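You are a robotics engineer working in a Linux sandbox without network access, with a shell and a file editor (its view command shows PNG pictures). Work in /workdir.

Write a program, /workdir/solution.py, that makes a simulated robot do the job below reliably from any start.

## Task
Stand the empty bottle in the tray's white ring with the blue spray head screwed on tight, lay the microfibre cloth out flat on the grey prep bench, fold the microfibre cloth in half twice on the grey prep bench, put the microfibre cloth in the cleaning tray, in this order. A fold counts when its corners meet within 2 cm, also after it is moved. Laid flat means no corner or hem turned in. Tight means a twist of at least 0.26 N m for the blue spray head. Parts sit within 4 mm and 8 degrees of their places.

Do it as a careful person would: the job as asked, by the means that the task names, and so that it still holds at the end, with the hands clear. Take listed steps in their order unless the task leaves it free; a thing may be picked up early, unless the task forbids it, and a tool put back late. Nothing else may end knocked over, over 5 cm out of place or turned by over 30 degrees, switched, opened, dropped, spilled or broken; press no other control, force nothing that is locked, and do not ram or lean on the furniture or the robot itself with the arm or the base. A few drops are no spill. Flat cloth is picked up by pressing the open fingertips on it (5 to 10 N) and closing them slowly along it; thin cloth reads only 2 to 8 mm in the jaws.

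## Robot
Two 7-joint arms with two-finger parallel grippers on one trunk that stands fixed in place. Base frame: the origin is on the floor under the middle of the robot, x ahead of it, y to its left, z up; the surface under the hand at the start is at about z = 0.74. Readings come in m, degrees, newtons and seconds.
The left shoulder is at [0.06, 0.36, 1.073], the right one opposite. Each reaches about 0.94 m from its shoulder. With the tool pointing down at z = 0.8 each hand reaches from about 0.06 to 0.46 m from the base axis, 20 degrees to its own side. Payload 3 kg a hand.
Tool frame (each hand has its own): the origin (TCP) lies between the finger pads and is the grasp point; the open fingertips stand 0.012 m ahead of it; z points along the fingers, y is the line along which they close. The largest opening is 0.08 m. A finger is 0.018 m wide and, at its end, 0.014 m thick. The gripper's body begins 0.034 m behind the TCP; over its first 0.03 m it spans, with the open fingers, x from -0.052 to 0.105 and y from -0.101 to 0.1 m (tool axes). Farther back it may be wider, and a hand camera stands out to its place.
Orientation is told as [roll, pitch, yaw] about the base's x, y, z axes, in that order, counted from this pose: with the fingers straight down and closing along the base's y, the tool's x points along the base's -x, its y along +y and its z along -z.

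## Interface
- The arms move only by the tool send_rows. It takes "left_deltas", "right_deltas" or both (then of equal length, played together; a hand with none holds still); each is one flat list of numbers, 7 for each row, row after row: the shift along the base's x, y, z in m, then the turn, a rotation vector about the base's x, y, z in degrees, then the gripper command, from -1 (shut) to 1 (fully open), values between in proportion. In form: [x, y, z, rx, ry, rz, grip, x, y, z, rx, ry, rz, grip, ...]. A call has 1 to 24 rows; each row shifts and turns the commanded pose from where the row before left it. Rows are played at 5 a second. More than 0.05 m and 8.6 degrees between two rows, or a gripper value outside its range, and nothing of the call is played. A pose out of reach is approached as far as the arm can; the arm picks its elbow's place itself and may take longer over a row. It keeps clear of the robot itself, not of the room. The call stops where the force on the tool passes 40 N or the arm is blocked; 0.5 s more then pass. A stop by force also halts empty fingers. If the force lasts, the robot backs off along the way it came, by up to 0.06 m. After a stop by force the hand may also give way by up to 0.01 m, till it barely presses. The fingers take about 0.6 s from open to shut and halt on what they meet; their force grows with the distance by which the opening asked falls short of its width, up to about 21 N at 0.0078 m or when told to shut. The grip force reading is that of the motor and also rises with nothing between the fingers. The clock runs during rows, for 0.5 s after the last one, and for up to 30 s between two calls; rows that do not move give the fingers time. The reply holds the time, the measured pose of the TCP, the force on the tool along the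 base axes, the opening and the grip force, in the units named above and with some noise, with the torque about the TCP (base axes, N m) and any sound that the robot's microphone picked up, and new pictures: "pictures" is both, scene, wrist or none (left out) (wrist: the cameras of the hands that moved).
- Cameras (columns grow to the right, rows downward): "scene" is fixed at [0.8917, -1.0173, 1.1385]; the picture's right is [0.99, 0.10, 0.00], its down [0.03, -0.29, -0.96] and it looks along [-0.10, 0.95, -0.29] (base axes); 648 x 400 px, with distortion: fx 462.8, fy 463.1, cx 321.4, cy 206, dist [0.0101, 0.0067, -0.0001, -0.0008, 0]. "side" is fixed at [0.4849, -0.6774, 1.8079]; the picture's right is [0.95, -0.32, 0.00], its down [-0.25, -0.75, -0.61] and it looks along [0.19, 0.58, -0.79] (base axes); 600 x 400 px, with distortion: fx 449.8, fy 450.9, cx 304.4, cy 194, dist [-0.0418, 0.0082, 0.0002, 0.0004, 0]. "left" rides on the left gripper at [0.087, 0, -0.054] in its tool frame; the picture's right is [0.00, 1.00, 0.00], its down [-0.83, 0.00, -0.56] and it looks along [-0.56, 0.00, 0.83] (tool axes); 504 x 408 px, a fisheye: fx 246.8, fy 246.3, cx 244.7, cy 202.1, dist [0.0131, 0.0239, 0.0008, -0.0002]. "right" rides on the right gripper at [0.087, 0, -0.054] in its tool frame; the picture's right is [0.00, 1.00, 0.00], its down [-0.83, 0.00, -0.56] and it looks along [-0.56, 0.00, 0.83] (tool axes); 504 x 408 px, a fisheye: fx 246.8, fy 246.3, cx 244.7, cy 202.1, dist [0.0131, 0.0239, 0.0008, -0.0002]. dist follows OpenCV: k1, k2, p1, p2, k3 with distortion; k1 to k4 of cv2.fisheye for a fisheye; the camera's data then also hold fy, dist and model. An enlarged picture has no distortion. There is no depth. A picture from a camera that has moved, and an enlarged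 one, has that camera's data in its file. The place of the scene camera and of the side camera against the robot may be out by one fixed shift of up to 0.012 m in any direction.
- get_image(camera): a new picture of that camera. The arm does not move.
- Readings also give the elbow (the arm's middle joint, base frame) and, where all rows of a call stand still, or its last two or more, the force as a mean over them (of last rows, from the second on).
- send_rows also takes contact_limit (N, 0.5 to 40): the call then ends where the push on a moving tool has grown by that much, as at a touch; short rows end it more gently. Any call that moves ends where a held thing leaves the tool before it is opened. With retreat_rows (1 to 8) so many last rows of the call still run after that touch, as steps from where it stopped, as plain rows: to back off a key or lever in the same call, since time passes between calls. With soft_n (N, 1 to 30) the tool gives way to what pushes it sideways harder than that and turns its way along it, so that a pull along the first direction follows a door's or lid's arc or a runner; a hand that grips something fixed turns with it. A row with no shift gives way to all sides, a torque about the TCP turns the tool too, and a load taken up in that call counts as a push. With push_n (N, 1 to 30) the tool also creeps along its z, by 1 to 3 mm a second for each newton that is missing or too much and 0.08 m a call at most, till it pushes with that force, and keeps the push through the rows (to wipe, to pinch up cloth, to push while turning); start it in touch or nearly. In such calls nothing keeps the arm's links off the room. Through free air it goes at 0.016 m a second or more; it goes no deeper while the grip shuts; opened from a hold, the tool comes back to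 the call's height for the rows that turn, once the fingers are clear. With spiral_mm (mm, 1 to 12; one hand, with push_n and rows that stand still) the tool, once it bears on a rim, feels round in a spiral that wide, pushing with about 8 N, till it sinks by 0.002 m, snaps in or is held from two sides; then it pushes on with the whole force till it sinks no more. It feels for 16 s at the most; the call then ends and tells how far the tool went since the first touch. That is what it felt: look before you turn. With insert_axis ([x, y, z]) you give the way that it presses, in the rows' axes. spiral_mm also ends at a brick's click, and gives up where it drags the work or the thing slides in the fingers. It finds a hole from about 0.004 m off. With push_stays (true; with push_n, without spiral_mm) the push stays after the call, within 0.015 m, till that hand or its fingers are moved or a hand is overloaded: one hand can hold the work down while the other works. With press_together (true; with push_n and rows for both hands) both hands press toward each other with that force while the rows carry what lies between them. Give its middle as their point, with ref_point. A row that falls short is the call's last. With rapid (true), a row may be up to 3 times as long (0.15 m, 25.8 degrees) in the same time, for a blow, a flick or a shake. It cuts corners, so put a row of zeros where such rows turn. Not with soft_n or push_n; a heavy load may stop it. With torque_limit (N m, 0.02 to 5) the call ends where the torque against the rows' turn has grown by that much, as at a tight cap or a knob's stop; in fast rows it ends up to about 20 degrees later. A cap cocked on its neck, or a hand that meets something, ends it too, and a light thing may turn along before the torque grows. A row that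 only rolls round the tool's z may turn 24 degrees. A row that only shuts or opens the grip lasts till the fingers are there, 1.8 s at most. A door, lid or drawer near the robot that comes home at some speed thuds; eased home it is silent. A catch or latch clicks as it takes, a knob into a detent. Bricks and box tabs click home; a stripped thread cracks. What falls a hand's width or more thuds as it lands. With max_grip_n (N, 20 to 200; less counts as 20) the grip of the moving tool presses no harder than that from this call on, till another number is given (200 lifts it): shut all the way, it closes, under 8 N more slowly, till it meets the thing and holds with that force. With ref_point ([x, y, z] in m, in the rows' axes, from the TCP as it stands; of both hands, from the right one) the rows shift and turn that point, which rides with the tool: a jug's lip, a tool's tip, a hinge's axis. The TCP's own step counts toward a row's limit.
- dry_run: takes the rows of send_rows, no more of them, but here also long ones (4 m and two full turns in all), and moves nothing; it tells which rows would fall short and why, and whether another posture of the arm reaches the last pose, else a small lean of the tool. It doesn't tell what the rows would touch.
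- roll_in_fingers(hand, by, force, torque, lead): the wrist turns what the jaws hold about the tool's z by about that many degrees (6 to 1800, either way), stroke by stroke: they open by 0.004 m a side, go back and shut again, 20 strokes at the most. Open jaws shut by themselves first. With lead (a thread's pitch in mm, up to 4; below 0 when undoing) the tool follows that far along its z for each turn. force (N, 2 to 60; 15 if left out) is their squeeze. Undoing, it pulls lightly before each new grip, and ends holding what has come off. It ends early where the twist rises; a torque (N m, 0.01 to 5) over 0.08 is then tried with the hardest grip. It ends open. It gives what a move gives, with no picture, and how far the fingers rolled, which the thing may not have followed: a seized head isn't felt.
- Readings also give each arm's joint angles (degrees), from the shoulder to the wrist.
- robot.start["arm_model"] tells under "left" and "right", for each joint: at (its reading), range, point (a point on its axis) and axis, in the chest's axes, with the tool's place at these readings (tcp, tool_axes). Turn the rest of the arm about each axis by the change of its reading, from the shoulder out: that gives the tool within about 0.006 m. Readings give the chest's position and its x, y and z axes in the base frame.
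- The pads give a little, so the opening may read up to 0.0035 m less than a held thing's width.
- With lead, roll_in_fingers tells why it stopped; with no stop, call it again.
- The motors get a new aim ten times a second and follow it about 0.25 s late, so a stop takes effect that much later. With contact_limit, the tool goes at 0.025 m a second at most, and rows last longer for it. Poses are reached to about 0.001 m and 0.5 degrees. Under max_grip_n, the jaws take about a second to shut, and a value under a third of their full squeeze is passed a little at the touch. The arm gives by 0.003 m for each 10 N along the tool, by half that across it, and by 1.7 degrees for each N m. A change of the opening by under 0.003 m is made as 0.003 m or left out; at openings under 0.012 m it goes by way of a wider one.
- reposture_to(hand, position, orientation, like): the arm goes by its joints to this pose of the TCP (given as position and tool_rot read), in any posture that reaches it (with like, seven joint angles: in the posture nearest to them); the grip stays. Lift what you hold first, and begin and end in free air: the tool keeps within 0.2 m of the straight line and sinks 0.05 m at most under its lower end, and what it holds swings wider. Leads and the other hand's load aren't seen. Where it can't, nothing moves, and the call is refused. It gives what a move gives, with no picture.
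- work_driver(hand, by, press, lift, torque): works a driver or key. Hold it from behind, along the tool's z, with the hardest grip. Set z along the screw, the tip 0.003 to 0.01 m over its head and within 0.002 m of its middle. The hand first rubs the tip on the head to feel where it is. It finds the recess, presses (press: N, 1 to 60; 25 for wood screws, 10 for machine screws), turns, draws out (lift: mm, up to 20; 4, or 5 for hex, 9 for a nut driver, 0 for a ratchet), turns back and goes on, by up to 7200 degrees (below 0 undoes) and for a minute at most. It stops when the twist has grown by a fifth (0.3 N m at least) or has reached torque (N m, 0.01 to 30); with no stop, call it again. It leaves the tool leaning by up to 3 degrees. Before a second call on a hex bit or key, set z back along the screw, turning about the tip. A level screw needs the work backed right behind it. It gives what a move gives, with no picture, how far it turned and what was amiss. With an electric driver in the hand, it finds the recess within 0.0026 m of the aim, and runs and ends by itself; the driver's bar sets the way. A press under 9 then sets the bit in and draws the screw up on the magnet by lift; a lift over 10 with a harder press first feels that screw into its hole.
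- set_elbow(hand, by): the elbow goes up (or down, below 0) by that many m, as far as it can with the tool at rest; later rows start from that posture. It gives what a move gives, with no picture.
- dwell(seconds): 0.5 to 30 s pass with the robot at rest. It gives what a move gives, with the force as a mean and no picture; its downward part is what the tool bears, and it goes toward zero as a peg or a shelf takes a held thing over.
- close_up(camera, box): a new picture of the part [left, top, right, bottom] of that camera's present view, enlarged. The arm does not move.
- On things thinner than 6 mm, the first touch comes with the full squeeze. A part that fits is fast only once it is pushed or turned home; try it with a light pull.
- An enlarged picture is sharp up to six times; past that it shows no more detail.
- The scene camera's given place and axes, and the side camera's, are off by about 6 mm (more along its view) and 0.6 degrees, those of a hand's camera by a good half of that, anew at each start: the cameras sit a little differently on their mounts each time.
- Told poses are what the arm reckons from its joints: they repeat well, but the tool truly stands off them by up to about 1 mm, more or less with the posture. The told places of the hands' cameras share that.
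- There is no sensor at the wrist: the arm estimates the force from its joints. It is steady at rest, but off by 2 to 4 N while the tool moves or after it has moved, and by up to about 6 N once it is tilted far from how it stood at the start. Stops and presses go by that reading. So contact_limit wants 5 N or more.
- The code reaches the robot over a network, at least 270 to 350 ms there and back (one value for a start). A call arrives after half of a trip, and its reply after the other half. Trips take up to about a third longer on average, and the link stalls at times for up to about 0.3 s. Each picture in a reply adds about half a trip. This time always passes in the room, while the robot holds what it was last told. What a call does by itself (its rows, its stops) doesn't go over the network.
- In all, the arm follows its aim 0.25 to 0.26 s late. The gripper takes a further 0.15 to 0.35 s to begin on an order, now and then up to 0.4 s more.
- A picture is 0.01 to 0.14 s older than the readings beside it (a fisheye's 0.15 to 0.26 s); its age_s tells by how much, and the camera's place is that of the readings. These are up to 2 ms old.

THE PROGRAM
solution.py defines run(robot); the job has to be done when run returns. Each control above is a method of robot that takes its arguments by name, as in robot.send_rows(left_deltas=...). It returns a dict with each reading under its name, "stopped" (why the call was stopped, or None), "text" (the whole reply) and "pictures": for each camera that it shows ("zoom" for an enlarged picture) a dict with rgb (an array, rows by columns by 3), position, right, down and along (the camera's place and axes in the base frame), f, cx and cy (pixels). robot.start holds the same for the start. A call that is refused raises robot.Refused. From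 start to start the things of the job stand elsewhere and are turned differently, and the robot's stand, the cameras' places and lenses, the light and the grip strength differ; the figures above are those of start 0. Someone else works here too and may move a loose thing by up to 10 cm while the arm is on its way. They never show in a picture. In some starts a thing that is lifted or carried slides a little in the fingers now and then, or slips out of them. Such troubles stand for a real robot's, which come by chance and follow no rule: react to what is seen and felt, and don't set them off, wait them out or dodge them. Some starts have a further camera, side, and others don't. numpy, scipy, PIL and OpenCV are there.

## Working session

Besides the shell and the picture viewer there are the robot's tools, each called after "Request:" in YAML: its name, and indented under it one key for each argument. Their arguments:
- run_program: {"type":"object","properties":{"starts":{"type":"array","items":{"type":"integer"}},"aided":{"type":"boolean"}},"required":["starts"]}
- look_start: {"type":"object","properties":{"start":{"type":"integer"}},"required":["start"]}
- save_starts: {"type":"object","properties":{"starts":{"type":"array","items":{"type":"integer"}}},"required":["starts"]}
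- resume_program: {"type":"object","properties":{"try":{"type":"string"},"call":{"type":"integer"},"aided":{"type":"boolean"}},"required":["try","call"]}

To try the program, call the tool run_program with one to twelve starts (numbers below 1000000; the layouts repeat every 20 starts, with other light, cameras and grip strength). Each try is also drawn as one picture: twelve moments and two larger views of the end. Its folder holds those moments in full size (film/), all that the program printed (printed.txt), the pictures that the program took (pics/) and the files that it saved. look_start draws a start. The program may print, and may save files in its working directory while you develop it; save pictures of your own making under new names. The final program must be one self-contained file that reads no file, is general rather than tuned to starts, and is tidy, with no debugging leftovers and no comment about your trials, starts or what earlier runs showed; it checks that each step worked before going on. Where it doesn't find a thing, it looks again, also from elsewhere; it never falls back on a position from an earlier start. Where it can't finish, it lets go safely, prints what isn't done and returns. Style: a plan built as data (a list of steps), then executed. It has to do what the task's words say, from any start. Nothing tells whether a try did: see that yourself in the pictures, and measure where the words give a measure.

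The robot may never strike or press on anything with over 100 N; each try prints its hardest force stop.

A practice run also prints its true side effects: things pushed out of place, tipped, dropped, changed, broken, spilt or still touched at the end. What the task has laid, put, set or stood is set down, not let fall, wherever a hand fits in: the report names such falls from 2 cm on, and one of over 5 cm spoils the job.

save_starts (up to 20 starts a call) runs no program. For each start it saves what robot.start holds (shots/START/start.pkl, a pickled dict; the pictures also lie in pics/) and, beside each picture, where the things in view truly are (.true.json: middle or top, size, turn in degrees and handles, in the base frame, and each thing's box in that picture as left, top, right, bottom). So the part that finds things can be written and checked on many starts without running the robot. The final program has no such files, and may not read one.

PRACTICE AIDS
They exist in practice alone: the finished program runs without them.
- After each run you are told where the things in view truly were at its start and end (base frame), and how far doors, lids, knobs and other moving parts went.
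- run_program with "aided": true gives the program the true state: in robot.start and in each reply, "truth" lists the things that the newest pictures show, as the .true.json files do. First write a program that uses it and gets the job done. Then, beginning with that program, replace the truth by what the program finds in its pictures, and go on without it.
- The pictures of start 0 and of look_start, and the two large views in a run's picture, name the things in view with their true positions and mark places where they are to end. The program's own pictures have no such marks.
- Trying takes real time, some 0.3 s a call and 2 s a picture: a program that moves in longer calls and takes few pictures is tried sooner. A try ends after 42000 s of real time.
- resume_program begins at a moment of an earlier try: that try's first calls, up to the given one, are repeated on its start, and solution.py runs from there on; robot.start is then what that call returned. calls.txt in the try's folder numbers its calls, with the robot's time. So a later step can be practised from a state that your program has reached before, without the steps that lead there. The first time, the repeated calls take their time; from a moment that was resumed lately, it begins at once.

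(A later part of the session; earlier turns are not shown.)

```bash
cd /workdir; wc -l src/*; cat src/e_cloth.py
```

```text
  220 src/a_geom.py
  317 src/b_see.py
  264 src/c_body.py
  449 src/d_bottle.py
  574 src/e_cloth.py
   91 src/f_plan.py
 1915 total


# ---------------------------------------------------------------- handling cloth

# How a piece of cloth is pinched: how far inside its edge, how wide the fingers start, the height of the tool,
# the push in newtons, the tilt that lets the outer finger down to the bench beside the edge, and a yaw to prefer.
Pinch = namedtuple('Pinch', 'inset opening height push tilt yaw', defaults=(None,))
# Where it is pinched: a tip of its outline, the offset from there along the edge, and the way out over that edge.
Hold = namedtuple('Hold', 'tip offset outward')
TIP_PINCH = Pinch(0.013, 0.044, 0.757, 6, 3)
DEEP_PINCH = Pinch(0.034, 0.05, 0.757, 7, 0)
HEM_PINCH = Pinch(0.008, 0.04, 0.757, 6, 3)
EDGE_PINCH = Pinch(0.010, 0.03, 0.757, 12, 5, -180)
SPINE_PINCH = Pinch(0.015, 0.06, 0.762, 8, 5)
HEAP_PINCH = Pinch(0.0, 0.06, 0.785, 6, 0)
LOOK_HEIGHT = 0.87
CORNER_INSET = 0.012
# How far from its corners the cloth is held for a fold, by how much the upper layer is laid short and aside, and how
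# far it is turned. These offsets allow for the way the layers creep in the second fold and on the way to the tray.
Fold = namedtuple('Fold', 'inset short aside turn rise')
FIRST_FOLD = Fold(0.026, 0.002, 0.0085, -2.7, 0.127)
SECOND_FOLD = Fold(0.07, -0.005, 0.002, -2.5, 0.102)
CORNERS_MEET, MOST_REFOLDS = 0.018, 6
STOW_HEIGHT, STOW_TILT = 0.805, 30
# Side by side the hands turn their cameras outward and need this much room between them.
ABREAST, LEAST_SPAN = {'left': -90, 'right': 90}, 0.21


def look_down(job, spot, height, yaw_share=1.0):
    """Brings a hand's camera over this spot, the other hand's if the nearer one does not get there. Returns the hand."""
    for hand in HANDS if spot[1] > -0.06 else HANDS[::-1]:
        with suppress(Trouble):
            travel_alone(job, **{hand: overlooking(hand, spot, height, ABREAST[hand] * yaw_share)})
            return hand
    raise Trouble('no hand gets over the cloth')


def see_cloth(job, near, height=0.36):
    """Looks down on the cloth until the whole of it is in view."""
    for yaw_share in (1, 0.25, 1, 0.25):
        job.cloth = cloth_in(job.body.picture(look_down(job, near, height, yaw_share)), near, 0.32)
        if job.cloth and job.cloth.whole:
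            return job.cloth
        near, height = (job.cloth or find_cloth(job)).middle, 0.42
    raise Trouble('the cloth cannot be seen as a whole')


def find_cloth(job):
    def largest(pictures):
        found = [cloth_in(picture, np.array([0.55, 0.1]), np.array([0.4, 0.62])) for picture in pictures if picture.fisheye]
        return [max(filter(None, found), key=lambda cloth: cloth.spread, default=None)]

    return search(job, 'the cloth', largest)[0]


def tray_side(job):
    """The y at which the tray begins."""
    return job.tray.middle[1] - TRAY_HALF @ np.abs(job.tray.along[::-1])


def outside_tray(job, places):
    """How far these places lie outside the tray's rim."""
    along = job.tray.along
    return (np.abs((places - job.tray.middle) @ np.stack([along, leftward(along)], 1)) - TRAY_HALF).max(-1)


def has_room(job, hand, place, outward, pinch):
    """Whether both fingers come down on the bench or on the tray's floor, and within the hand's own part of the bench."""
    fingers = place[:2] + np.outer([-1, 1], outward) * (pinch.opening / 2 + 0.014)
    rim = outside_tray(job, fingers)
    return (place[0] > job.edge + 0.01 and (rim.min() > 0 or rim.max() < -0.025)
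            and (hand == 'left' or place[1] < tray_side(job) - 0.075))


def pinch_pose(job, hand, hold, pinch):
    """The pose in which a hand can pinch there, its fingers closing across the edge; None if there is none.

    The wrist leans along the edge where the place is far off, or where the other hand holds the cloth close by.
    """
    outward = hold.outward
    place = at(hold.tip + hold.offset + outward * (TIPS_AHEAD * np.sin(np.radians(pinch.tilt)) - pinch.inset), pinch.height)
    handy = yaw_closing_along(hand, place, outward) if pinch.yaw is None else nearest_turn(bearing(outward) + 90, pinch.yaw, 180)
    excess, way = beyond_reach(hand, place + WRIST_BEHIND_TOOL * (UP + at(outward, 0) * np.sin(np.radians(pinch.tilt))))
    neighbours = [job.body.place(other)[:2] - place[:2] for other in job.carried
                  if other != hand and distance(job.body.place(other)[:2], place[:2]) < 0.26]
    sideways = leftward(outward) * np.sign(leftward(outward) @ (neighbours + [way])[0] or 1)
    lean = max(np.degrees(excess / WRIST_BEHIND_TOOL / max(0.3, sideways @ way)), 14 * len(neighbours))
    if lean > 18 or excess < -0.04 or not has_room(job, hand, place, outward, pinch):
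        return None
    place[2] += 0.03 * np.sin(np.radians(pinch.tilt)) + 0.008 * np.sin(np.radians(lean))
    for yaw in (handy, handy - 180, handy + 180):
        frame = turned(at(-leftward(sideways) * lean + leftward(outward) * pinch.tilt, 0)) @ pointing_down(yaw)
        if abs(yaw - middle_yaw(hand, place)) < 150 and job.body.clearance(place, frame) > 0.015:
            return To(place, frame)
    return None


def pinch_poses(job, holds, pinch):
    poses = {hand: pinch_pose(job, hand, hold, pinch) for hand, hold in holds.items()}
    if not all(poses.values()):
        raise Trouble('the cloth lies where a hand cannot take it')
    return poses


def can_pinch(job, holds, pinch):
    return all(pinch_pose(job, hand, hold, pinch) for hand, hold in holds.items())


def hover(job, holds, pinch):
    travel_alone(job, **{hand: To(at(pose.place, LOOK_HEIGHT), pose.frame, OPEN)
                         for hand, pose in pinch_poses(job, holds, pinch).items()})


def close_on_cloth(job, holds, pinch):
    """Presses the open fingertips on the cloth and shuts them slowly."""
    body = job.body
    body.move(step=0.03, **{hand: [To(pose.place + 0.07 * UP, pose.frame, pinch.opening), To(pose.place + 0.012 * UP), wait(1),
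                                   To(pose.place, rows=3), wait(1)] for hand, pose in pinch_poses(job, holds, pinch).items()})
    settling, sink = wait(10 if pinch is HEAP_PINCH else 2), 0.002 * UP * (pinch.tilt > 3)
    job.carried.update(dict.fromkeys(holds, 'cloth'))
    if body.move(push_n=pinch.push, may_stop=True,
                 **{hand: [settling, To(body.aim(hand)[0] - sink, opening=SHUT, rows=5, ramp=True), wait(2)] for hand in holds}):
        body.move(**{hand: To(opening=SHUT, rows=4) for hand in holds})


def cloth_round(picture, near, within):
    if not (part := cloth_in(picture, near, within)):
        raise Trouble('the cloth is not where it was')
    return part


def tip_in(picture, near, within=0.075):
    """The tip of the outline that is most like a corner at this place."""
    tips = [tip for tip in cloth_round(picture, near, within + 0.05).tips if distance(tip.place, near) < within]
    if not tips:
        raise Trouble('the cloth is not where it was')
    return min(tips, key=lambda tip: distance(tip.place, near) + max(tip.angle, 100) / 2000).place


def corner_in(picture, hold):
    """The corner of a hold as this picture shows it: by its tip where the hold is close to that, else by its edges."""
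    length = np.linalg.norm(hold.offset)
    if length < 0.04:
        return tip_in(picture, hold.tip)
    return cloth_round(picture, hold.tip + hold.offset / 2, length / 2 + 0.05).corner_of(hold)


def pinch_cloth(job, holds, pinch):
    """Pinches the cloth with one hand or both, after a look from close by. A hand that misses takes more cloth next time.

    Returns the holds as they were found to be.
    """
    body, holds, missing = job.body, dict(holds), list(holds)
    wider = pinch._replace(inset=pinch.inset + 0.005, opening=pinch.opening + 0.006, tilt=max(pinch.tilt, 5))
    for pinch in (pinch, wider, DEEP_PINCH._replace(height=pinch.height, yaw=pinch.yaw)):
        hover(job, {hand: holds[hand] for hand in missing}, pinch)
        for hand in missing:
            holds[hand] = holds[hand]._replace(tip=corner_in(body.picture(hand), holds[hand]))
        close_on_cloth(job, {hand: holds[hand] for hand in missing}, pinch)
        missing = [hand for hand in missing if body.width(hand) < 0.001]
        if not missing:
            return holds
        body.move(may_stop=True, **{hand: To(body.place(hand) + 0.02 * UP) for hand in missing})
    raise Trouble('the cloth does not come between the fingers')


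def check_cloth_held(job):
    for hand in job.carried:
        if job.body.width(hand) < 0.001:
            raise Trouble(f'the {hand} hand has no hold of the cloth')


def release_cloth(job, hands, opening=0.03):
    """Opens the fingers a little, draws them straight back and rises."""
    backs = {hand: job.body.aim(hand)[0] - 0.03 * job.body.aim(hand)[1][:, 2] for hand in hands}
    job.body.move(**{hand: [To(opening=opening, rows=4), To(back), To(back + 0.08 * UP)] for hand, back in backs.items()})
    for hand in hands:
        job.carried.pop(hand, None)


def abreast(x, y, z, span, yaws=ABREAST, splay=0, **details):
    """Waypoints for both hands side by side, a span apart, with the wrists splayed by an angle."""
    return [tilted(leaning(hand, at([x, y] + OWN_SIDE[hand] * span / 2, z), yaws[hand], **details), OWN_SIDE[hand], splay)
            for hand in HANDS]


def move_both(job, pairs, step):
    job.body.move(left=[pair[0] for pair in pairs], right=[pair[1] for pair in pairs], step=step)
    check_cloth_held(job)


def laying_place(job):
    """The middle of the near hem of the cloth laid out between the stand and the tray."""
    y = min(job.stand[1] + 0.275, tray_side(job) - 0.16)
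    return np.array([max(job.edge + 0.025, 0.37), y])


# ---------------------------------------------------------------- laying the cloth flat

def is_flat(cloth):
    return (cloth.depth > CLOTH_LENGTH - 0.011 and cloth.breadth > CLOTH_WIDTH - 0.008 and cloth.spread > 0.95
            and np.linalg.norm(cloth.corners - cloth.box, axis=1).max() < 0.012)


def corner_holds(cloth, far, inset):
    """How both hands take the near or the far hem of the spread cloth, this far from its corners."""
    corners = cloth.corners[2:] if far else cloth.corners[:2]
    across = unit(corners[0] - corners[1])
    outward = leftward(across) * (-1 if far else 1)
    return {hand: Hold(corner, -side * across * inset, outward) for hand, corner, side in zip(HANDS, corners, (1, -1))}


def can_take_abreast(job, holds):
    """Whether both hands can pinch there with their cameras to the outside."""
    return can_pinch(job, holds, TIP_PINCH) and all(abs(yaw_of(hand, *pose[:2]) - ABREAST[hand]) < 50
                                                    for hand, pose in pinch_poses(job, holds, TIP_PINCH).items())


def best_hem(job, cloth):
    """The holds on the short hem whose corners lie most open, if the cloth is spread well enough to have one."""
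    if cloth.spread < 0.6 or cloth.depth < cloth.breadth or abs(bearing(cloth.away)) > 40:
        return None
    choices = []
    for far in (False, True):
        holds = corner_holds(cloth, far, CORNER_INSET)
        tips = [cloth.tip_near(hold.tip, 0.01) for hold in holds.values()]
        span = distance(holds['left'].tip, holds['right'].tip)
        if all(tips) and 0.2 < span < 0.275 and can_take_abreast(job, holds):
            flaw = sum(max(abs(tip.angle - 92) - 12, 0) for tip in tips) + 1000 * max(CLOTH_WIDTH - 0.008 - span, 0)
            choices.append((flaw + 5 * far, far, holds))
    return min(choices)[2] if choices else None


def lay_down(job, span):
    """Lets the cloth hang from two corners of a short hem and draws it out over the bench."""
    x, y = laying_place(job)
    far = x + CLOTH_LENGTH - 0.023
    slack = np.clip(distance(job.body.place('left'), job.body.place('right')), LEAST_SPAN, span)
    move_both(job, [abreast(x - 0.05, y, 1.11, slack), [wait(1)] * 2], step=0.05)
    if job.body.move(contact_limit=8, may_stop=True, **dict(zip(HANDS, abreast(x - 0.05, y, 1.11, span)))):
        span = slack
    move_both(job, [abreast(x - 0.05, y, 1.085, span), abreast(x - 0.01, y, 1.045, span, step=0.03),
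                    abreast(far - 0.07, y, 0.81, span), abreast(far, y, 0.768, span, step=0.03)], step=0.04)
    release_cloth(job, HANDS, 0.025)
    return see_cloth(job, np.array([x + CLOTH_LENGTH / 2, y]))


def upper_hem(job, cloth):
    """The holds on the hem that lies on top, if the cloth is folded once."""
    holds = corner_holds(cloth, True, FIRST_FOLD.inset)
    folded = (abs(cloth.depth - CLOTH_LENGTH / 2) < 0.025 and abs(cloth.breadth - CLOTH_WIDTH - 0.015) < 0.025
              and cloth.spread > 0.47 and abs(bearing(cloth.away)) < 20)
    return holds if folded and can_pinch(job, holds, DEEP_PINCH) else None


def lay_by_hem(job, holds, pinch):
    body = job.body
    pinch_cloth(job, holds, pinch)
    span = np.clip(distance(body.place('left'), body.place('right')) - 0.004, LEAST_SPAN, CLOTH_WIDTH - 0.036)
    x, y = laying_place(job)
    middle = (body.place('left') + body.place('right')) / 2
    inward = np.sign(x + CLOTH_LENGTH / 2 - middle[0])
    move_both(job, [[To(body.place(hand) + [0.02 * inward, 0, 0.05], rows=2) for hand in HANDS],
                    abreast(middle[0] + 0.08 * inward, (middle[1] + y) / 2, 1.0, span)], step=0.05)
    return lay_down(job, span)


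def tip_hold(job, hand, tips):
    """How a hand takes the first of these tips that it can get at: along its middle line, or as near to that as there is room."""
    for tip in tips:
        for turn in (0, 20, -20, 40, -40):
            outward = heading(bearing(tip.outward) + turn)
            holds = {hand: Hold(tip.place, (outward - tip.outward) * TIP_PINCH.inset, outward)}
            if can_pinch(job, holds, TIP_PINCH):
                return holds
    return None


def take_tip(job, hand, tips):
    holds = tip_hold(job, hand, tips)
    if not holds:
        raise Trouble('no corner of the cloth can be taken')
    pinch_cloth(job, holds, TIP_PINCH)


def fetch_cloth(job, cloth):
    """The left hand takes the cloth by its middle and brings it to where the right one can get at it."""
    body = job.body
    inner = sorted(((place + cloth.middle) / 2 for place in cloth.outline[::40]), key=lambda place: distance(place, cloth.middle))
    choices = ({'left': Hold(place, np.zeros(2), heading(angle))} for place in [cloth.middle] + inner for angle in (90, 0, 45, -45))
    if not (holds := next((holds for holds in choices if can_pinch(job, holds, HEAP_PINCH)), None)):
        raise Trouble('the cloth lies where no hand can take it')
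    hover(job, holds, HEAP_PINCH)
    close_on_cloth(job, holds, HEAP_PINCH)
    here, (x, y), yaw = body.place('left'), laying_place(job), body.yaw('left')
    path = [at(here, 0.9), (here[0], (3 * here[1] + y) / 4, 1.05), (x + 0.06, y, 1.05), (x + 0.06, y - 0.12, 0.79)]
    body.move(left=[leaning('left', np.array(place), yaw) for place in path], step=0.04)
    release_cloth(job, ['left'], 0.04)
    return see_cloth(job, np.array([x + 0.06, y - 0.03]))


def trail_from_right_hand(job):
    """Hangs the cloth from the right hand and trails it out, which shows the corner farthest from the one held."""
    body = job.body
    x, y = min(max(job.edge + 0.13, 0.38), job.stand[0] - 0.11), job.stand[1] - 0.26
    here = body.place('right')
    yaw = nearest_turn(0, body.yaw('right'), 180)
    path = [(x, (2 * here[1] + y + 0.58) / 3, 1.03), (x, y + 0.58, 1.19)]
    travel_alone(job)
    lift = To(at(here, STAND_TOP if distance(here[:2], job.stand) < 0.2 else 0.81))
    body.move(right=[lift, *(leaning('right', np.array(place), yaw) for place in path), wait(3)], step=0.05)
    path = [(x, y + 0.57, 1.165), (x, y + 0.47, 1.115), (x, y + 0.14, 0.82), (x, y, 0.775)]
    body.move(right=[leaning('right', np.array(place), yaw) for place in path], step=0.04)
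    check_cloth_held(job)
    spot = np.array([x + 0.03, y + 0.3])
    travel_alone(job, left=overlooking('left', spot, 0.36, -20))
    job.cloth = cloth_in(body.picture('left'), spot, 0.3)
    if not job.cloth:
        raise Trouble('the cloth is not to be seen')
    held = body.place('right')[:2]
    return sorted((tip for tip in job.cloth.tips if distance(tip.place, held) > 0.15), key=lambda tip: -distance(tip.place, held))


def find_diagonal(job, tips):
    """Takes one tip after another in the right hand until the opposite corner shows, and takes that in the left."""
    for attempt in range(9):
        if tips:
            take_tip(job, 'right', tips)
        fresh, tips = bool(tips), trail_from_right_hand(job)
        reach = distance(tips[0].place, job.body.place('right')[:2]) if tips else 0
        if reach > (0.36 if fresh else 0.325) and tip_hold(job, 'left', tips[:1]):
            return take_tip(job, 'left', tips[:1])
        if tip_hold(job, 'right', tips) and (reach < 0.28 or not fresh):
            release_cloth(job, ['right'])
            tips = tips[attempt % 3 // 2:] + tips
        else:
            tips = []
    raise Trouble('the cloth does not hang open')


def lay_doubled(job):
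    """Draws the diagonal between the hands taut and lays the cloth down doubled on it, its free corners pointing away."""
    body = job.body
    yaws = {hand: nearest_turn(0, body.yaw(hand), 180) for hand in HANDS}
    start = (body.place('left') + body.place('right')) / 2
    span = min(distance(body.place('left'), body.place('right')), 0.36)
    x = min(max(job.edge + 0.04, 0.35), job.stand[0] - 0.225)
    middle = np.array([x + 0.045, min(job.stand[1] + 0.19, tray_side(job) - 0.24)])
    line = unit([max(0.09, 0.43 - x), 0.37])

    def over_ends(ahead, z):
        return [leaning(hand, at(middle + line * side * span / 2 + [ahead, 0], z), yaws[hand]) for hand, side in zip(HANDS, (1, -1))]

    move_both(job, [[To(at(body.place(hand), 0.82)) for hand in HANDS], abreast(start[0], (start[1] + middle[1]) / 2, 1.0, span, yaws),
                    over_ends(0.21, 1.0), [wait(1)] * 2], step=0.05)
    span = 0.4
    body.move(contact_limit=7, may_stop=True, **dict(zip(HANDS, over_ends(0.21, 1.0))))
    span = distance(body.place('left'), body.place('right')) - 0.012
    move_both(job, [over_ends(0.2, 0.96), over_ends(0.07, 0.825), over_ends(0, 0.77)], step=0.035)
    return {hand: body.place(hand)[:2] for hand in HANDS}


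def take_short_hem(job, ends):
    """Of the doubled cloth, one hand keeps an end and the other takes the free corner that lies a short hem from it."""
    body = job.body
    release_cloth(job, ['right'])
    spot = ends['left'] + [0.055, -0.23]
    travel_alone(job, right=overlooking('right', spot, 0.38, 30))
    job.cloth = cloth_round(body.picture('right'), spot, 0.3)
    away = leftward(unit(ends['right'] - ends['left']))
    for widest, (keeper, taker) in product((125, 140), (HANDS, HANDS[::-1])):
        peaks = [tip for tip in job.cloth.tips if tip.wide_angle < widest and (tip.place - ends[keeper]) @ away > 0.08
                 and 0.16 < distance(tip.place, ends[keeper]) < min(0.255, distance(tip.place, ends[taker]))]
        if tip_hold(job, taker, peaks):
            break
    else:
        raise Trouble('no corner of the doubled cloth lies free')
    if keeper not in job.carried:
        release_cloth(job, [taker])
        outward = unit(ends[keeper] - job.cloth.outline.mean(0))
        take_tip(job, keeper, [Tip(ends[keeper] + 0.02 * outward, outward, 90, 90)])
    aside = leaning(keeper, at(body.place(keeper), 0.795), bearing(peaks[0].place - ends[keeper]))
    body.move(**{keeper: [To(aside.place), tilted(aside, OWN_SIDE[keeper], 22)]})
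    take_tip(job, taker, peaks)


def open_out(job, cloth):
    """From a heap to a short hem in both hands, by way of a diagonal, and from there flat on the bench."""
    body = job.body
    tips = sorted(cloth.tips, key=lambda tip: distance(tip.place, laying_place(job)) + tip.angle / 1500)
    if not tip_hold(job, 'right', tips):
        return fetch_cloth(job, cloth)
    find_diagonal(job, tips)
    take_short_hem(job, lay_doubled(job))
    x, y = laying_place(job)
    move_both(job, [[To(at(body.place(hand), 0.83), body.aim(hand)[1]) for hand in HANDS],
                    abreast(x + 0.05, y, 1.0, LEAST_SPAN, splay=18)], step=0.05)
    return lay_down(job, CLOTH_WIDTH - 0.026)


def has_room_to_fold(job, cloth):
    """Whether the right hand passes the stand in the first fold, and the left one fits beside the tray in the second."""
    left_end = Hold(cloth.corners[2], -cloth.away * SECOND_FOLD.inset, cloth.across)
    return (distance(cloth.corners[:2].mean(0), laying_place(job)) < 0.06 and abs(bearing(cloth.away)) < 12
            and (cloth.corners[3] - job.stand) @ cloth.across > 0.122 and can_pinch(job, {'left': left_end}, EDGE_PINCH))


def lay_flat(job):
    """Lays the cloth by a hem where it shows one; where it shows none, or that keeps failing, opens it out afresh."""
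    cloth = see_cloth(job, (job.cloth or find_cloth(job)).middle)
    for _ in range(8):
        if is_flat(cloth) and has_room_to_fold(job, cloth):
            job.lays_by_hem = 0
            return
        job.lays_by_hem += 1
        if job.lays_by_hem <= 2 and (holds := upper_hem(job, cloth)):
            cloth = lay_by_hem(job, holds, DEEP_PINCH)
        elif job.lays_by_hem <= 4 and (holds := best_hem(job, cloth)):
            cloth = lay_by_hem(job, holds, TIP_PINCH)
        else:
            job.lays_by_hem = 0
            cloth = open_out(job, cloth)
    raise Trouble('the cloth does not come to lie flat')


# ---------------------------------------------------------------- folding and stowing

def arc(hand, start, end, yaw, rise, stations):
    """Waypoints along the way from start to end, given as (share of the way, share of the rise, extra height)."""
    return [leaning(hand, at(start + (end - start) * way, 0.757 + share * rise + extra), yaw)
            for way, share, extra in stations]


def check_fold(job, breadth, *corners):
    """Measures the folded cloth, and from straight above the gaps at its far left (2) or far right (3) corners."""
    body, cloth = job.body, job.cloth
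    if not (-0.01 < cloth.depth - CLOTH_LENGTH / 2 < 0.033 and -0.01 < cloth.breadth - breadth < 0.03):
        raise Trouble('the cloth has not the size of a neat fold')
    gaps = []
    for index in corners:
        outward = cloth.across if index == 2 else -cloth.across
        near = cloth.box[index] - 0.01 * (cloth.away + outward)
        hand = look_down(job, near, 0.31)
        wide = body.picture(hand)
        close = body.picture(hand, wide.box_round(wide.pixels(circle(0.045, FOLDED_TOP) + at(near, 0))))
        gaps.append(corner_gap(close, near, cloth.away, outward))
    if max(gaps) > CORNERS_MEET + 0.0003 * job.refolds:
        flaw = f'corners of the cloth lie {1000 * max(gaps):.0f} mm apart'
        if job.refolds < MOST_REFOLDS:
            job.refolds += 1
            raise Trouble(flaw)
        job.flaws.append(flaw)


def far_hem(job, cloth):
    """The middle of the far hem as both hands see it. It is taken along the edges, as the corners may stand up."""
    hems, sides = [], []
    for hand, corner, outward in zip(HANDS, cloth.corners[2:], (cloth.across, -cloth.across)):
        hem, side = corner - 0.015 * cloth.away - 0.085 * outward, corner - 0.085 * cloth.away
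        part = cloth_round(job.body.picture(hand), (hem + side) / 2, 0.1)
        hems.append(hem @ cloth.away + part.reach(hem, cloth.away))
        sides.append((side + outward * part.reach(side, outward)) @ cloth.across)
    return cloth.away * np.mean(hems) + cloth.across * np.mean(sides)


def fold_once(job):
    """Both hands carry the near hem over to the far one, which is sighted again from the top of the arc."""
    body, cloth, fold = job.body, job.cloth, FIRST_FOLD
    away, across = cloth.away, cloth.across
    pinch_cloth(job, corner_holds(cloth, False, fold.inset), HEM_PINCH)
    starts = {hand: body.tips(hand)[:2] for hand in HANDS}
    yaws = {hand: body.yaw(hand) for hand in HANDS}
    body.move(step=0.035, **{hand: arc(hand, starts[hand], starts[hand] + away * (CLOTH_LENGTH - 0.05), yaws[hand], fold.rise,
                                       ((0.08, 0, 0.035), (0.3, 0.8, 0), (0.5, 1, 0))) + [wait(1)] for hand in HANDS})
    check_cloth_held(job)
    middle, line = far_hem(job, cloth), heading(bearing(across) + fold.turn)
    half_span = (starts['left'] - starts['right']) @ across / 2 + 0.001
    paths = {}
    for hand, side in zip(HANDS, (1, -1)):
        overhang = CLOTH_LENGTH - (middle - starts[hand]) @ away
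        end = middle - away * (overhang + fold.short) - across * fold.aside + line * side * half_span
        paths[hand] = arc(hand, starts[hand], end, nearest_turn(bearing(line), yaws[hand], 180), fold.rise,
                          ((0.7, 0.8, 0), (0.92, 0, 0.035), (1, 0, 0.01))) + [wait(1)]
    body.move(step=0.035, **paths)
    check_cloth_held(job)
    release_cloth(job, HANDS, 0.025)
    see_cloth(job, middle - away * CLOTH_LENGTH / 4, 0.3)
    check_fold(job, CLOTH_WIDTH, 3, 2)


def end_holds(cloth):
    """Where the doubled cloth's left end is to be pinched, and the place across from that on its right end."""
    offset = -cloth.away * SECOND_FOLD.inset
    holds = [Hold(cloth.corners[2], offset, cloth.across), Hold(cloth.corners[3], offset, -cloth.across)]
    return [hold._replace(tip=cloth.corner_of(hold)) for hold in holds]


def lift_left_end(job, hold, pinch):
    """Pinches the left end of the doubled cloth and lifts it half way over. If a layer stays behind, lays it back."""
    body, across = job.body, hold.outward
    corner = pinch_cloth(job, {'left': hold}, pinch)['left'].tip
    start = body.tips('left')[:2]
    path = arc('left', start, start - across * (CLOTH_WIDTH - 0.05), body.yaw('left'), SECOND_FOLD.rise,
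               ((0, 0, 0.008), (0.08, 0, 0.032), (0.3, 0.85, 0), (0.5, 1, 0)))
    body.move(left=path[1:] + [wait(1)], step=0.03)
    picture = body.picture('left')
    spot = corner + 0.012 * (leftward(across) - across)
    if body.width('left') > 0.001 and yellow(Chart(picture, spot - 0.005, spot + 0.005, BENCH, 0.001).rgb).mean() < 0.3:
        return start, corner, picture
    body.move(left=path[-2::-1], step=0.03, may_stop=True)
    release_cloth(job, ['left'], 0.04)
    return None


def fold_again(job):
    """The left hand carries the left end over to the right one, which is sighted again from the top of the arc."""
    body, cloth = job.body, job.cloth
    for deeper in (0, 0.003, 0.006):
        left_end, right_end = end_holds(cloth)
        pinch = EDGE_PINCH._replace(inset=EDGE_PINCH.inset + deeper, opening=EDGE_PINCH.opening + 2.5 * deeper)
        if lifted := lift_left_end(job, left_end, pinch):
            break
        cloth = see_cloth(job, cloth.middle, 0.3)
    else:
        raise Trouble('the lower layer does not come between the fingers')
    start, left_corner, picture = lifted
    across, away, fold = cloth.across, cloth.away, SECOND_FOLD
    corner = corner_in(picture, right_end._replace(tip=right_end.tip + 0.01 * across))
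    overhang = (left_corner - right_end.tip - start + corner) @ across - deeper
    end = corner - away * (fold.inset - fold.aside) + across * (overhang + fold.short)
    body.move(left=arc('left', start, end, body.yaw('left') + fold.turn, fold.rise, ((0.7, 0.85, 0), (0.92, 0, 0.042), (1, 0, 0.018)))
              + [wait(1)], step=0.03)
    check_cloth_held(job)
    release_cloth(job, ['left'], 0.04)
    see_cloth(job, corner - away * CLOTH_LENGTH / 4 + across * CLOTH_WIDTH / 4, 0.28)
    check_fold(job, CLOTH_WIDTH / 2, 3)


def slide_beside_tray(job):
    """Presses on the folded cloth with the open fingers and slides it along the bench until it is level with its place."""
    body, cloth = job.body, job.cloth
    along = job.tray.along
    yaw = nearest_turn(bearing(cloth.across), -90, 180)
    start = cloth.middle - 0.015 * cloth.across
    end = start + along * ((job.tray.middle - start) @ along - 0.022)
    travel_alone(job, left=leaning('left', at(start, 0.82), yaw, opening=OPEN))
    body.move(left=[To(at(start, 0.775)), To(at(start, 0.764), rows=2), wait(2),
                    To(at(end, 0.764), pointing_down(nearest_turn(bearing(along) + 90, yaw, 180))), wait(2), To(at(end, 0.83))], step=0.02)
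    see_cloth(job, end, 0.28)


def draw_into_tray(job):
    """The left hand draws the folded cloth by its spine over the bench and the rim, and lays it beside the bottle."""
    body, cloth = job.body, job.cloth
    along, across = job.tray.along, leftward(job.tray.along)
    pinch_cloth(job, {'left': Hold(cloth.box[0], cloth.away * cloth.depth / 2, cloth.across)}, SPINE_PINCH)
    start = body.place('left')[:2]
    end = job.tray.middle - along * 0.022 + across * 0.066
    yaw = nearest_turn(bearing(along), body.yaw('left'), 180)
    path = [(start + 0.005 * cloth.across, body.place('left')[2] + 0.008, 0), (end - across * 0.243, 0.775, 0),
            (end - across * 0.198, STOW_HEIGHT, 1), (end - across * 0.045, STOW_HEIGHT, 1), (end - across * 0.015, 0.79, 0.3), (end, 0.772, 0)]
    body.move(left=[tilted(leaning('left', at(place, z), yaw), -across, STOW_TILT * share) for place, z, share in path] + [wait(1)], step=0.03)
    check_cloth_held(job)
    release_cloth(job, ['left'], 0.04)


def stow_cloth(job):
    see_tray(job)
    slide_beside_tray(job)
    draw_into_tray(job)
    job.cloth = cloth_round(see_tray(job), job.tray.middle, 0.3)
    if outside_tray(job, job.cloth.outline).max() > 0.005:
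        raise Trouble('the cloth hangs over the rim of the tray')
    check_fold(job, CLOTH_WIDTH / 2, 3)
```

```bash
cd /workdir; cat src/f_plan.py; cat dev/ed.py; cat dev/build.py
```

```text
# ---------------------------------------------------------------- the plan

def withdraw(job):
    travel_alone(job)


def set_down(job, hand):
    """Lowers what a hand holds from above until it rests: the head into its stand, anything else where it is."""
    body, place = job.body, job.body.place(hand)
    if job.carried[hand] == 'spray head' and hand == 'right' and place[2] > HEAD_ON_NECK + 0.025:
        body.move(right=[To(at(place, TUBE_CLEAR)), To(at(job.stand, TUBE_CLEAR)), wait(1)], step=0.03)
    lower_to_touch(job, hand, at(body.place(hand), HEAD_IN_STAND - 0.005), 7)


def lower_cloth(job):
    """Lets hanging cloth down over the middle of the bench."""
    body = job.body
    middle = np.mean([body.place(hand) for hand in job.carried], axis=0)
    if middle[2] > 0.88:
        x, y = laying_place(job)
        ways = np.array([[x + 0.16, y - 0.04, middle[2]], [x + 0.1, y - 0.04, 0.78]]) - middle
    else:
        ways = [min(0.78 - middle[2], 0) * UP]
    body.move(**{hand: [leaning(hand, body.place(hand) + way, body.yaw(hand)) for way in ways] for hand in job.carried})


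def let_go(job):
    """Sets down what the hands hold, opens them and takes them up out of the way, as far as each of these works."""
    body, regardless = job.body, suppress(Trouble, job.body.robot.Refused)
    upright = [hand for hand in HANDS if body.frame(hand)[2, 2] < -0.5]
    holding = [hand for hand in upright if hand in job.carried and body.openings[hand] == SHUT and body.width(hand) > 0.001]
    with regardless:
        if holding and job.carried[holding[0]] == 'cloth':
            lower_cloth(job)
        elif holding:
            set_down(job, holding[0])
    job.carried.clear()
    crowded = len(upright) == 2 and room_between(*map(body.aim, HANDS)) < 0.08
    apart = at(unit((body.place('left') - body.place('right'))[:2]), 0) * 0.06 * crowded
    paths = {}
    for hand in upright:
        lifted = body.place(hand) + 0.05 * UP
        aside = lifted + (apart if hand == 'left' else -apart)
        paths[hand] = (To(opening=max(0.05, body.width(hand)), rows=5), [To(lifted), To(aside)],
                       To(at(aside, max(CRUISE, aside[2]))))
    for stage, hand in product(range(3), upright):
        with regardless:
            body.move(step=0.03, **{hand: paths[hand][stage]})
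    if 'left' not in upright:
        with regardless:
            release_bottle(job)


# After trouble in a step the hands let go, and the work goes on from the step named in `again_from`.
Step = namedtuple('Step', 'what do again_from tries')
PLAN = [
    Step('find the tray and its ring', find_tray, find_tray, 4),
    Step('find the bottle and the spray head', find_parts, find_parts, 4),
    Step('hold the bottle', hold_bottle, find_parts, 4),
    Step('set the spray head on the bottle', set_head_on_neck, find_parts, 6),
    Step('screw the spray head tight', screw_head_tight, find_parts, 3),
    Step('find the bottle again', find_whole_bottle, find_whole_bottle, 3),
    Step('stand the bottle in the ring', stand_in_ring, find_whole_bottle, 4),
    Step('lay the cloth out flat', lay_flat, lay_flat, 12),
    Step('fold the cloth in half', fold_once, lay_flat, MOST_REFOLDS + 3),
    Step('fold the cloth in half again', fold_again, lay_flat, MOST_REFOLDS + 3),
    Step('put the cloth in the tray', stow_cloth, lay_flat, MOST_REFOLDS + 3),
    Step('take the hands clear', withdraw, withdraw, 2),
]


def run(robot):
    job = Job(robot)
    failures = [0] * len(PLAN)
    index = 0
    while index < len(PLAN):
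        step = PLAN[index]
        try:
            step.do(job)
            index += 1
        except (Trouble, robot.Refused) as trouble:
            print(f'Could not {step.what}: {trouble}')
            failures[index] += 1
            let_go(job)
            if failures[index] == step.tries:
                print('Not done: ' + '; '.join(step.what for step in PLAN[index:]))
                return
            index = [other.do for other in PLAN].index(step.again_from)
    print('Not done well: ' + '; '.join(job.flaws) if job.flaws else 'Done.')
A,B,C,D,E_,F=['/workdir/src/'+n for n in ('a_geom.py','b_see.py','c_body.py','d_bottle.py','e_cloth.py','f_plan.py')]
def sub(path, old, new, count=1):
    s=open(path).read(); assert old in s, (path, old[:70]); open(path,'w').write(s.replace(old,new,count))
def between(path, start, end, new):
    s=open(path).read(); a=s.index(start); b=s.index(end,a+1) if end else len(s); open(path,'w').write(s[:a]+new+s[b:])
import sys, glob
parts=[open(f).read() for f in sorted(glob.glob('/workdir/src/[a-z]_*.py'))]
open('/workdir/dev/core.py','w').write(''.join(parts))
if len(sys.argv)>1:
    open('/workdir/solution.py','w').write(''.join(parts)+''.join(open(f).read() for f in sys.argv[1:] if f!='clean'))
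```

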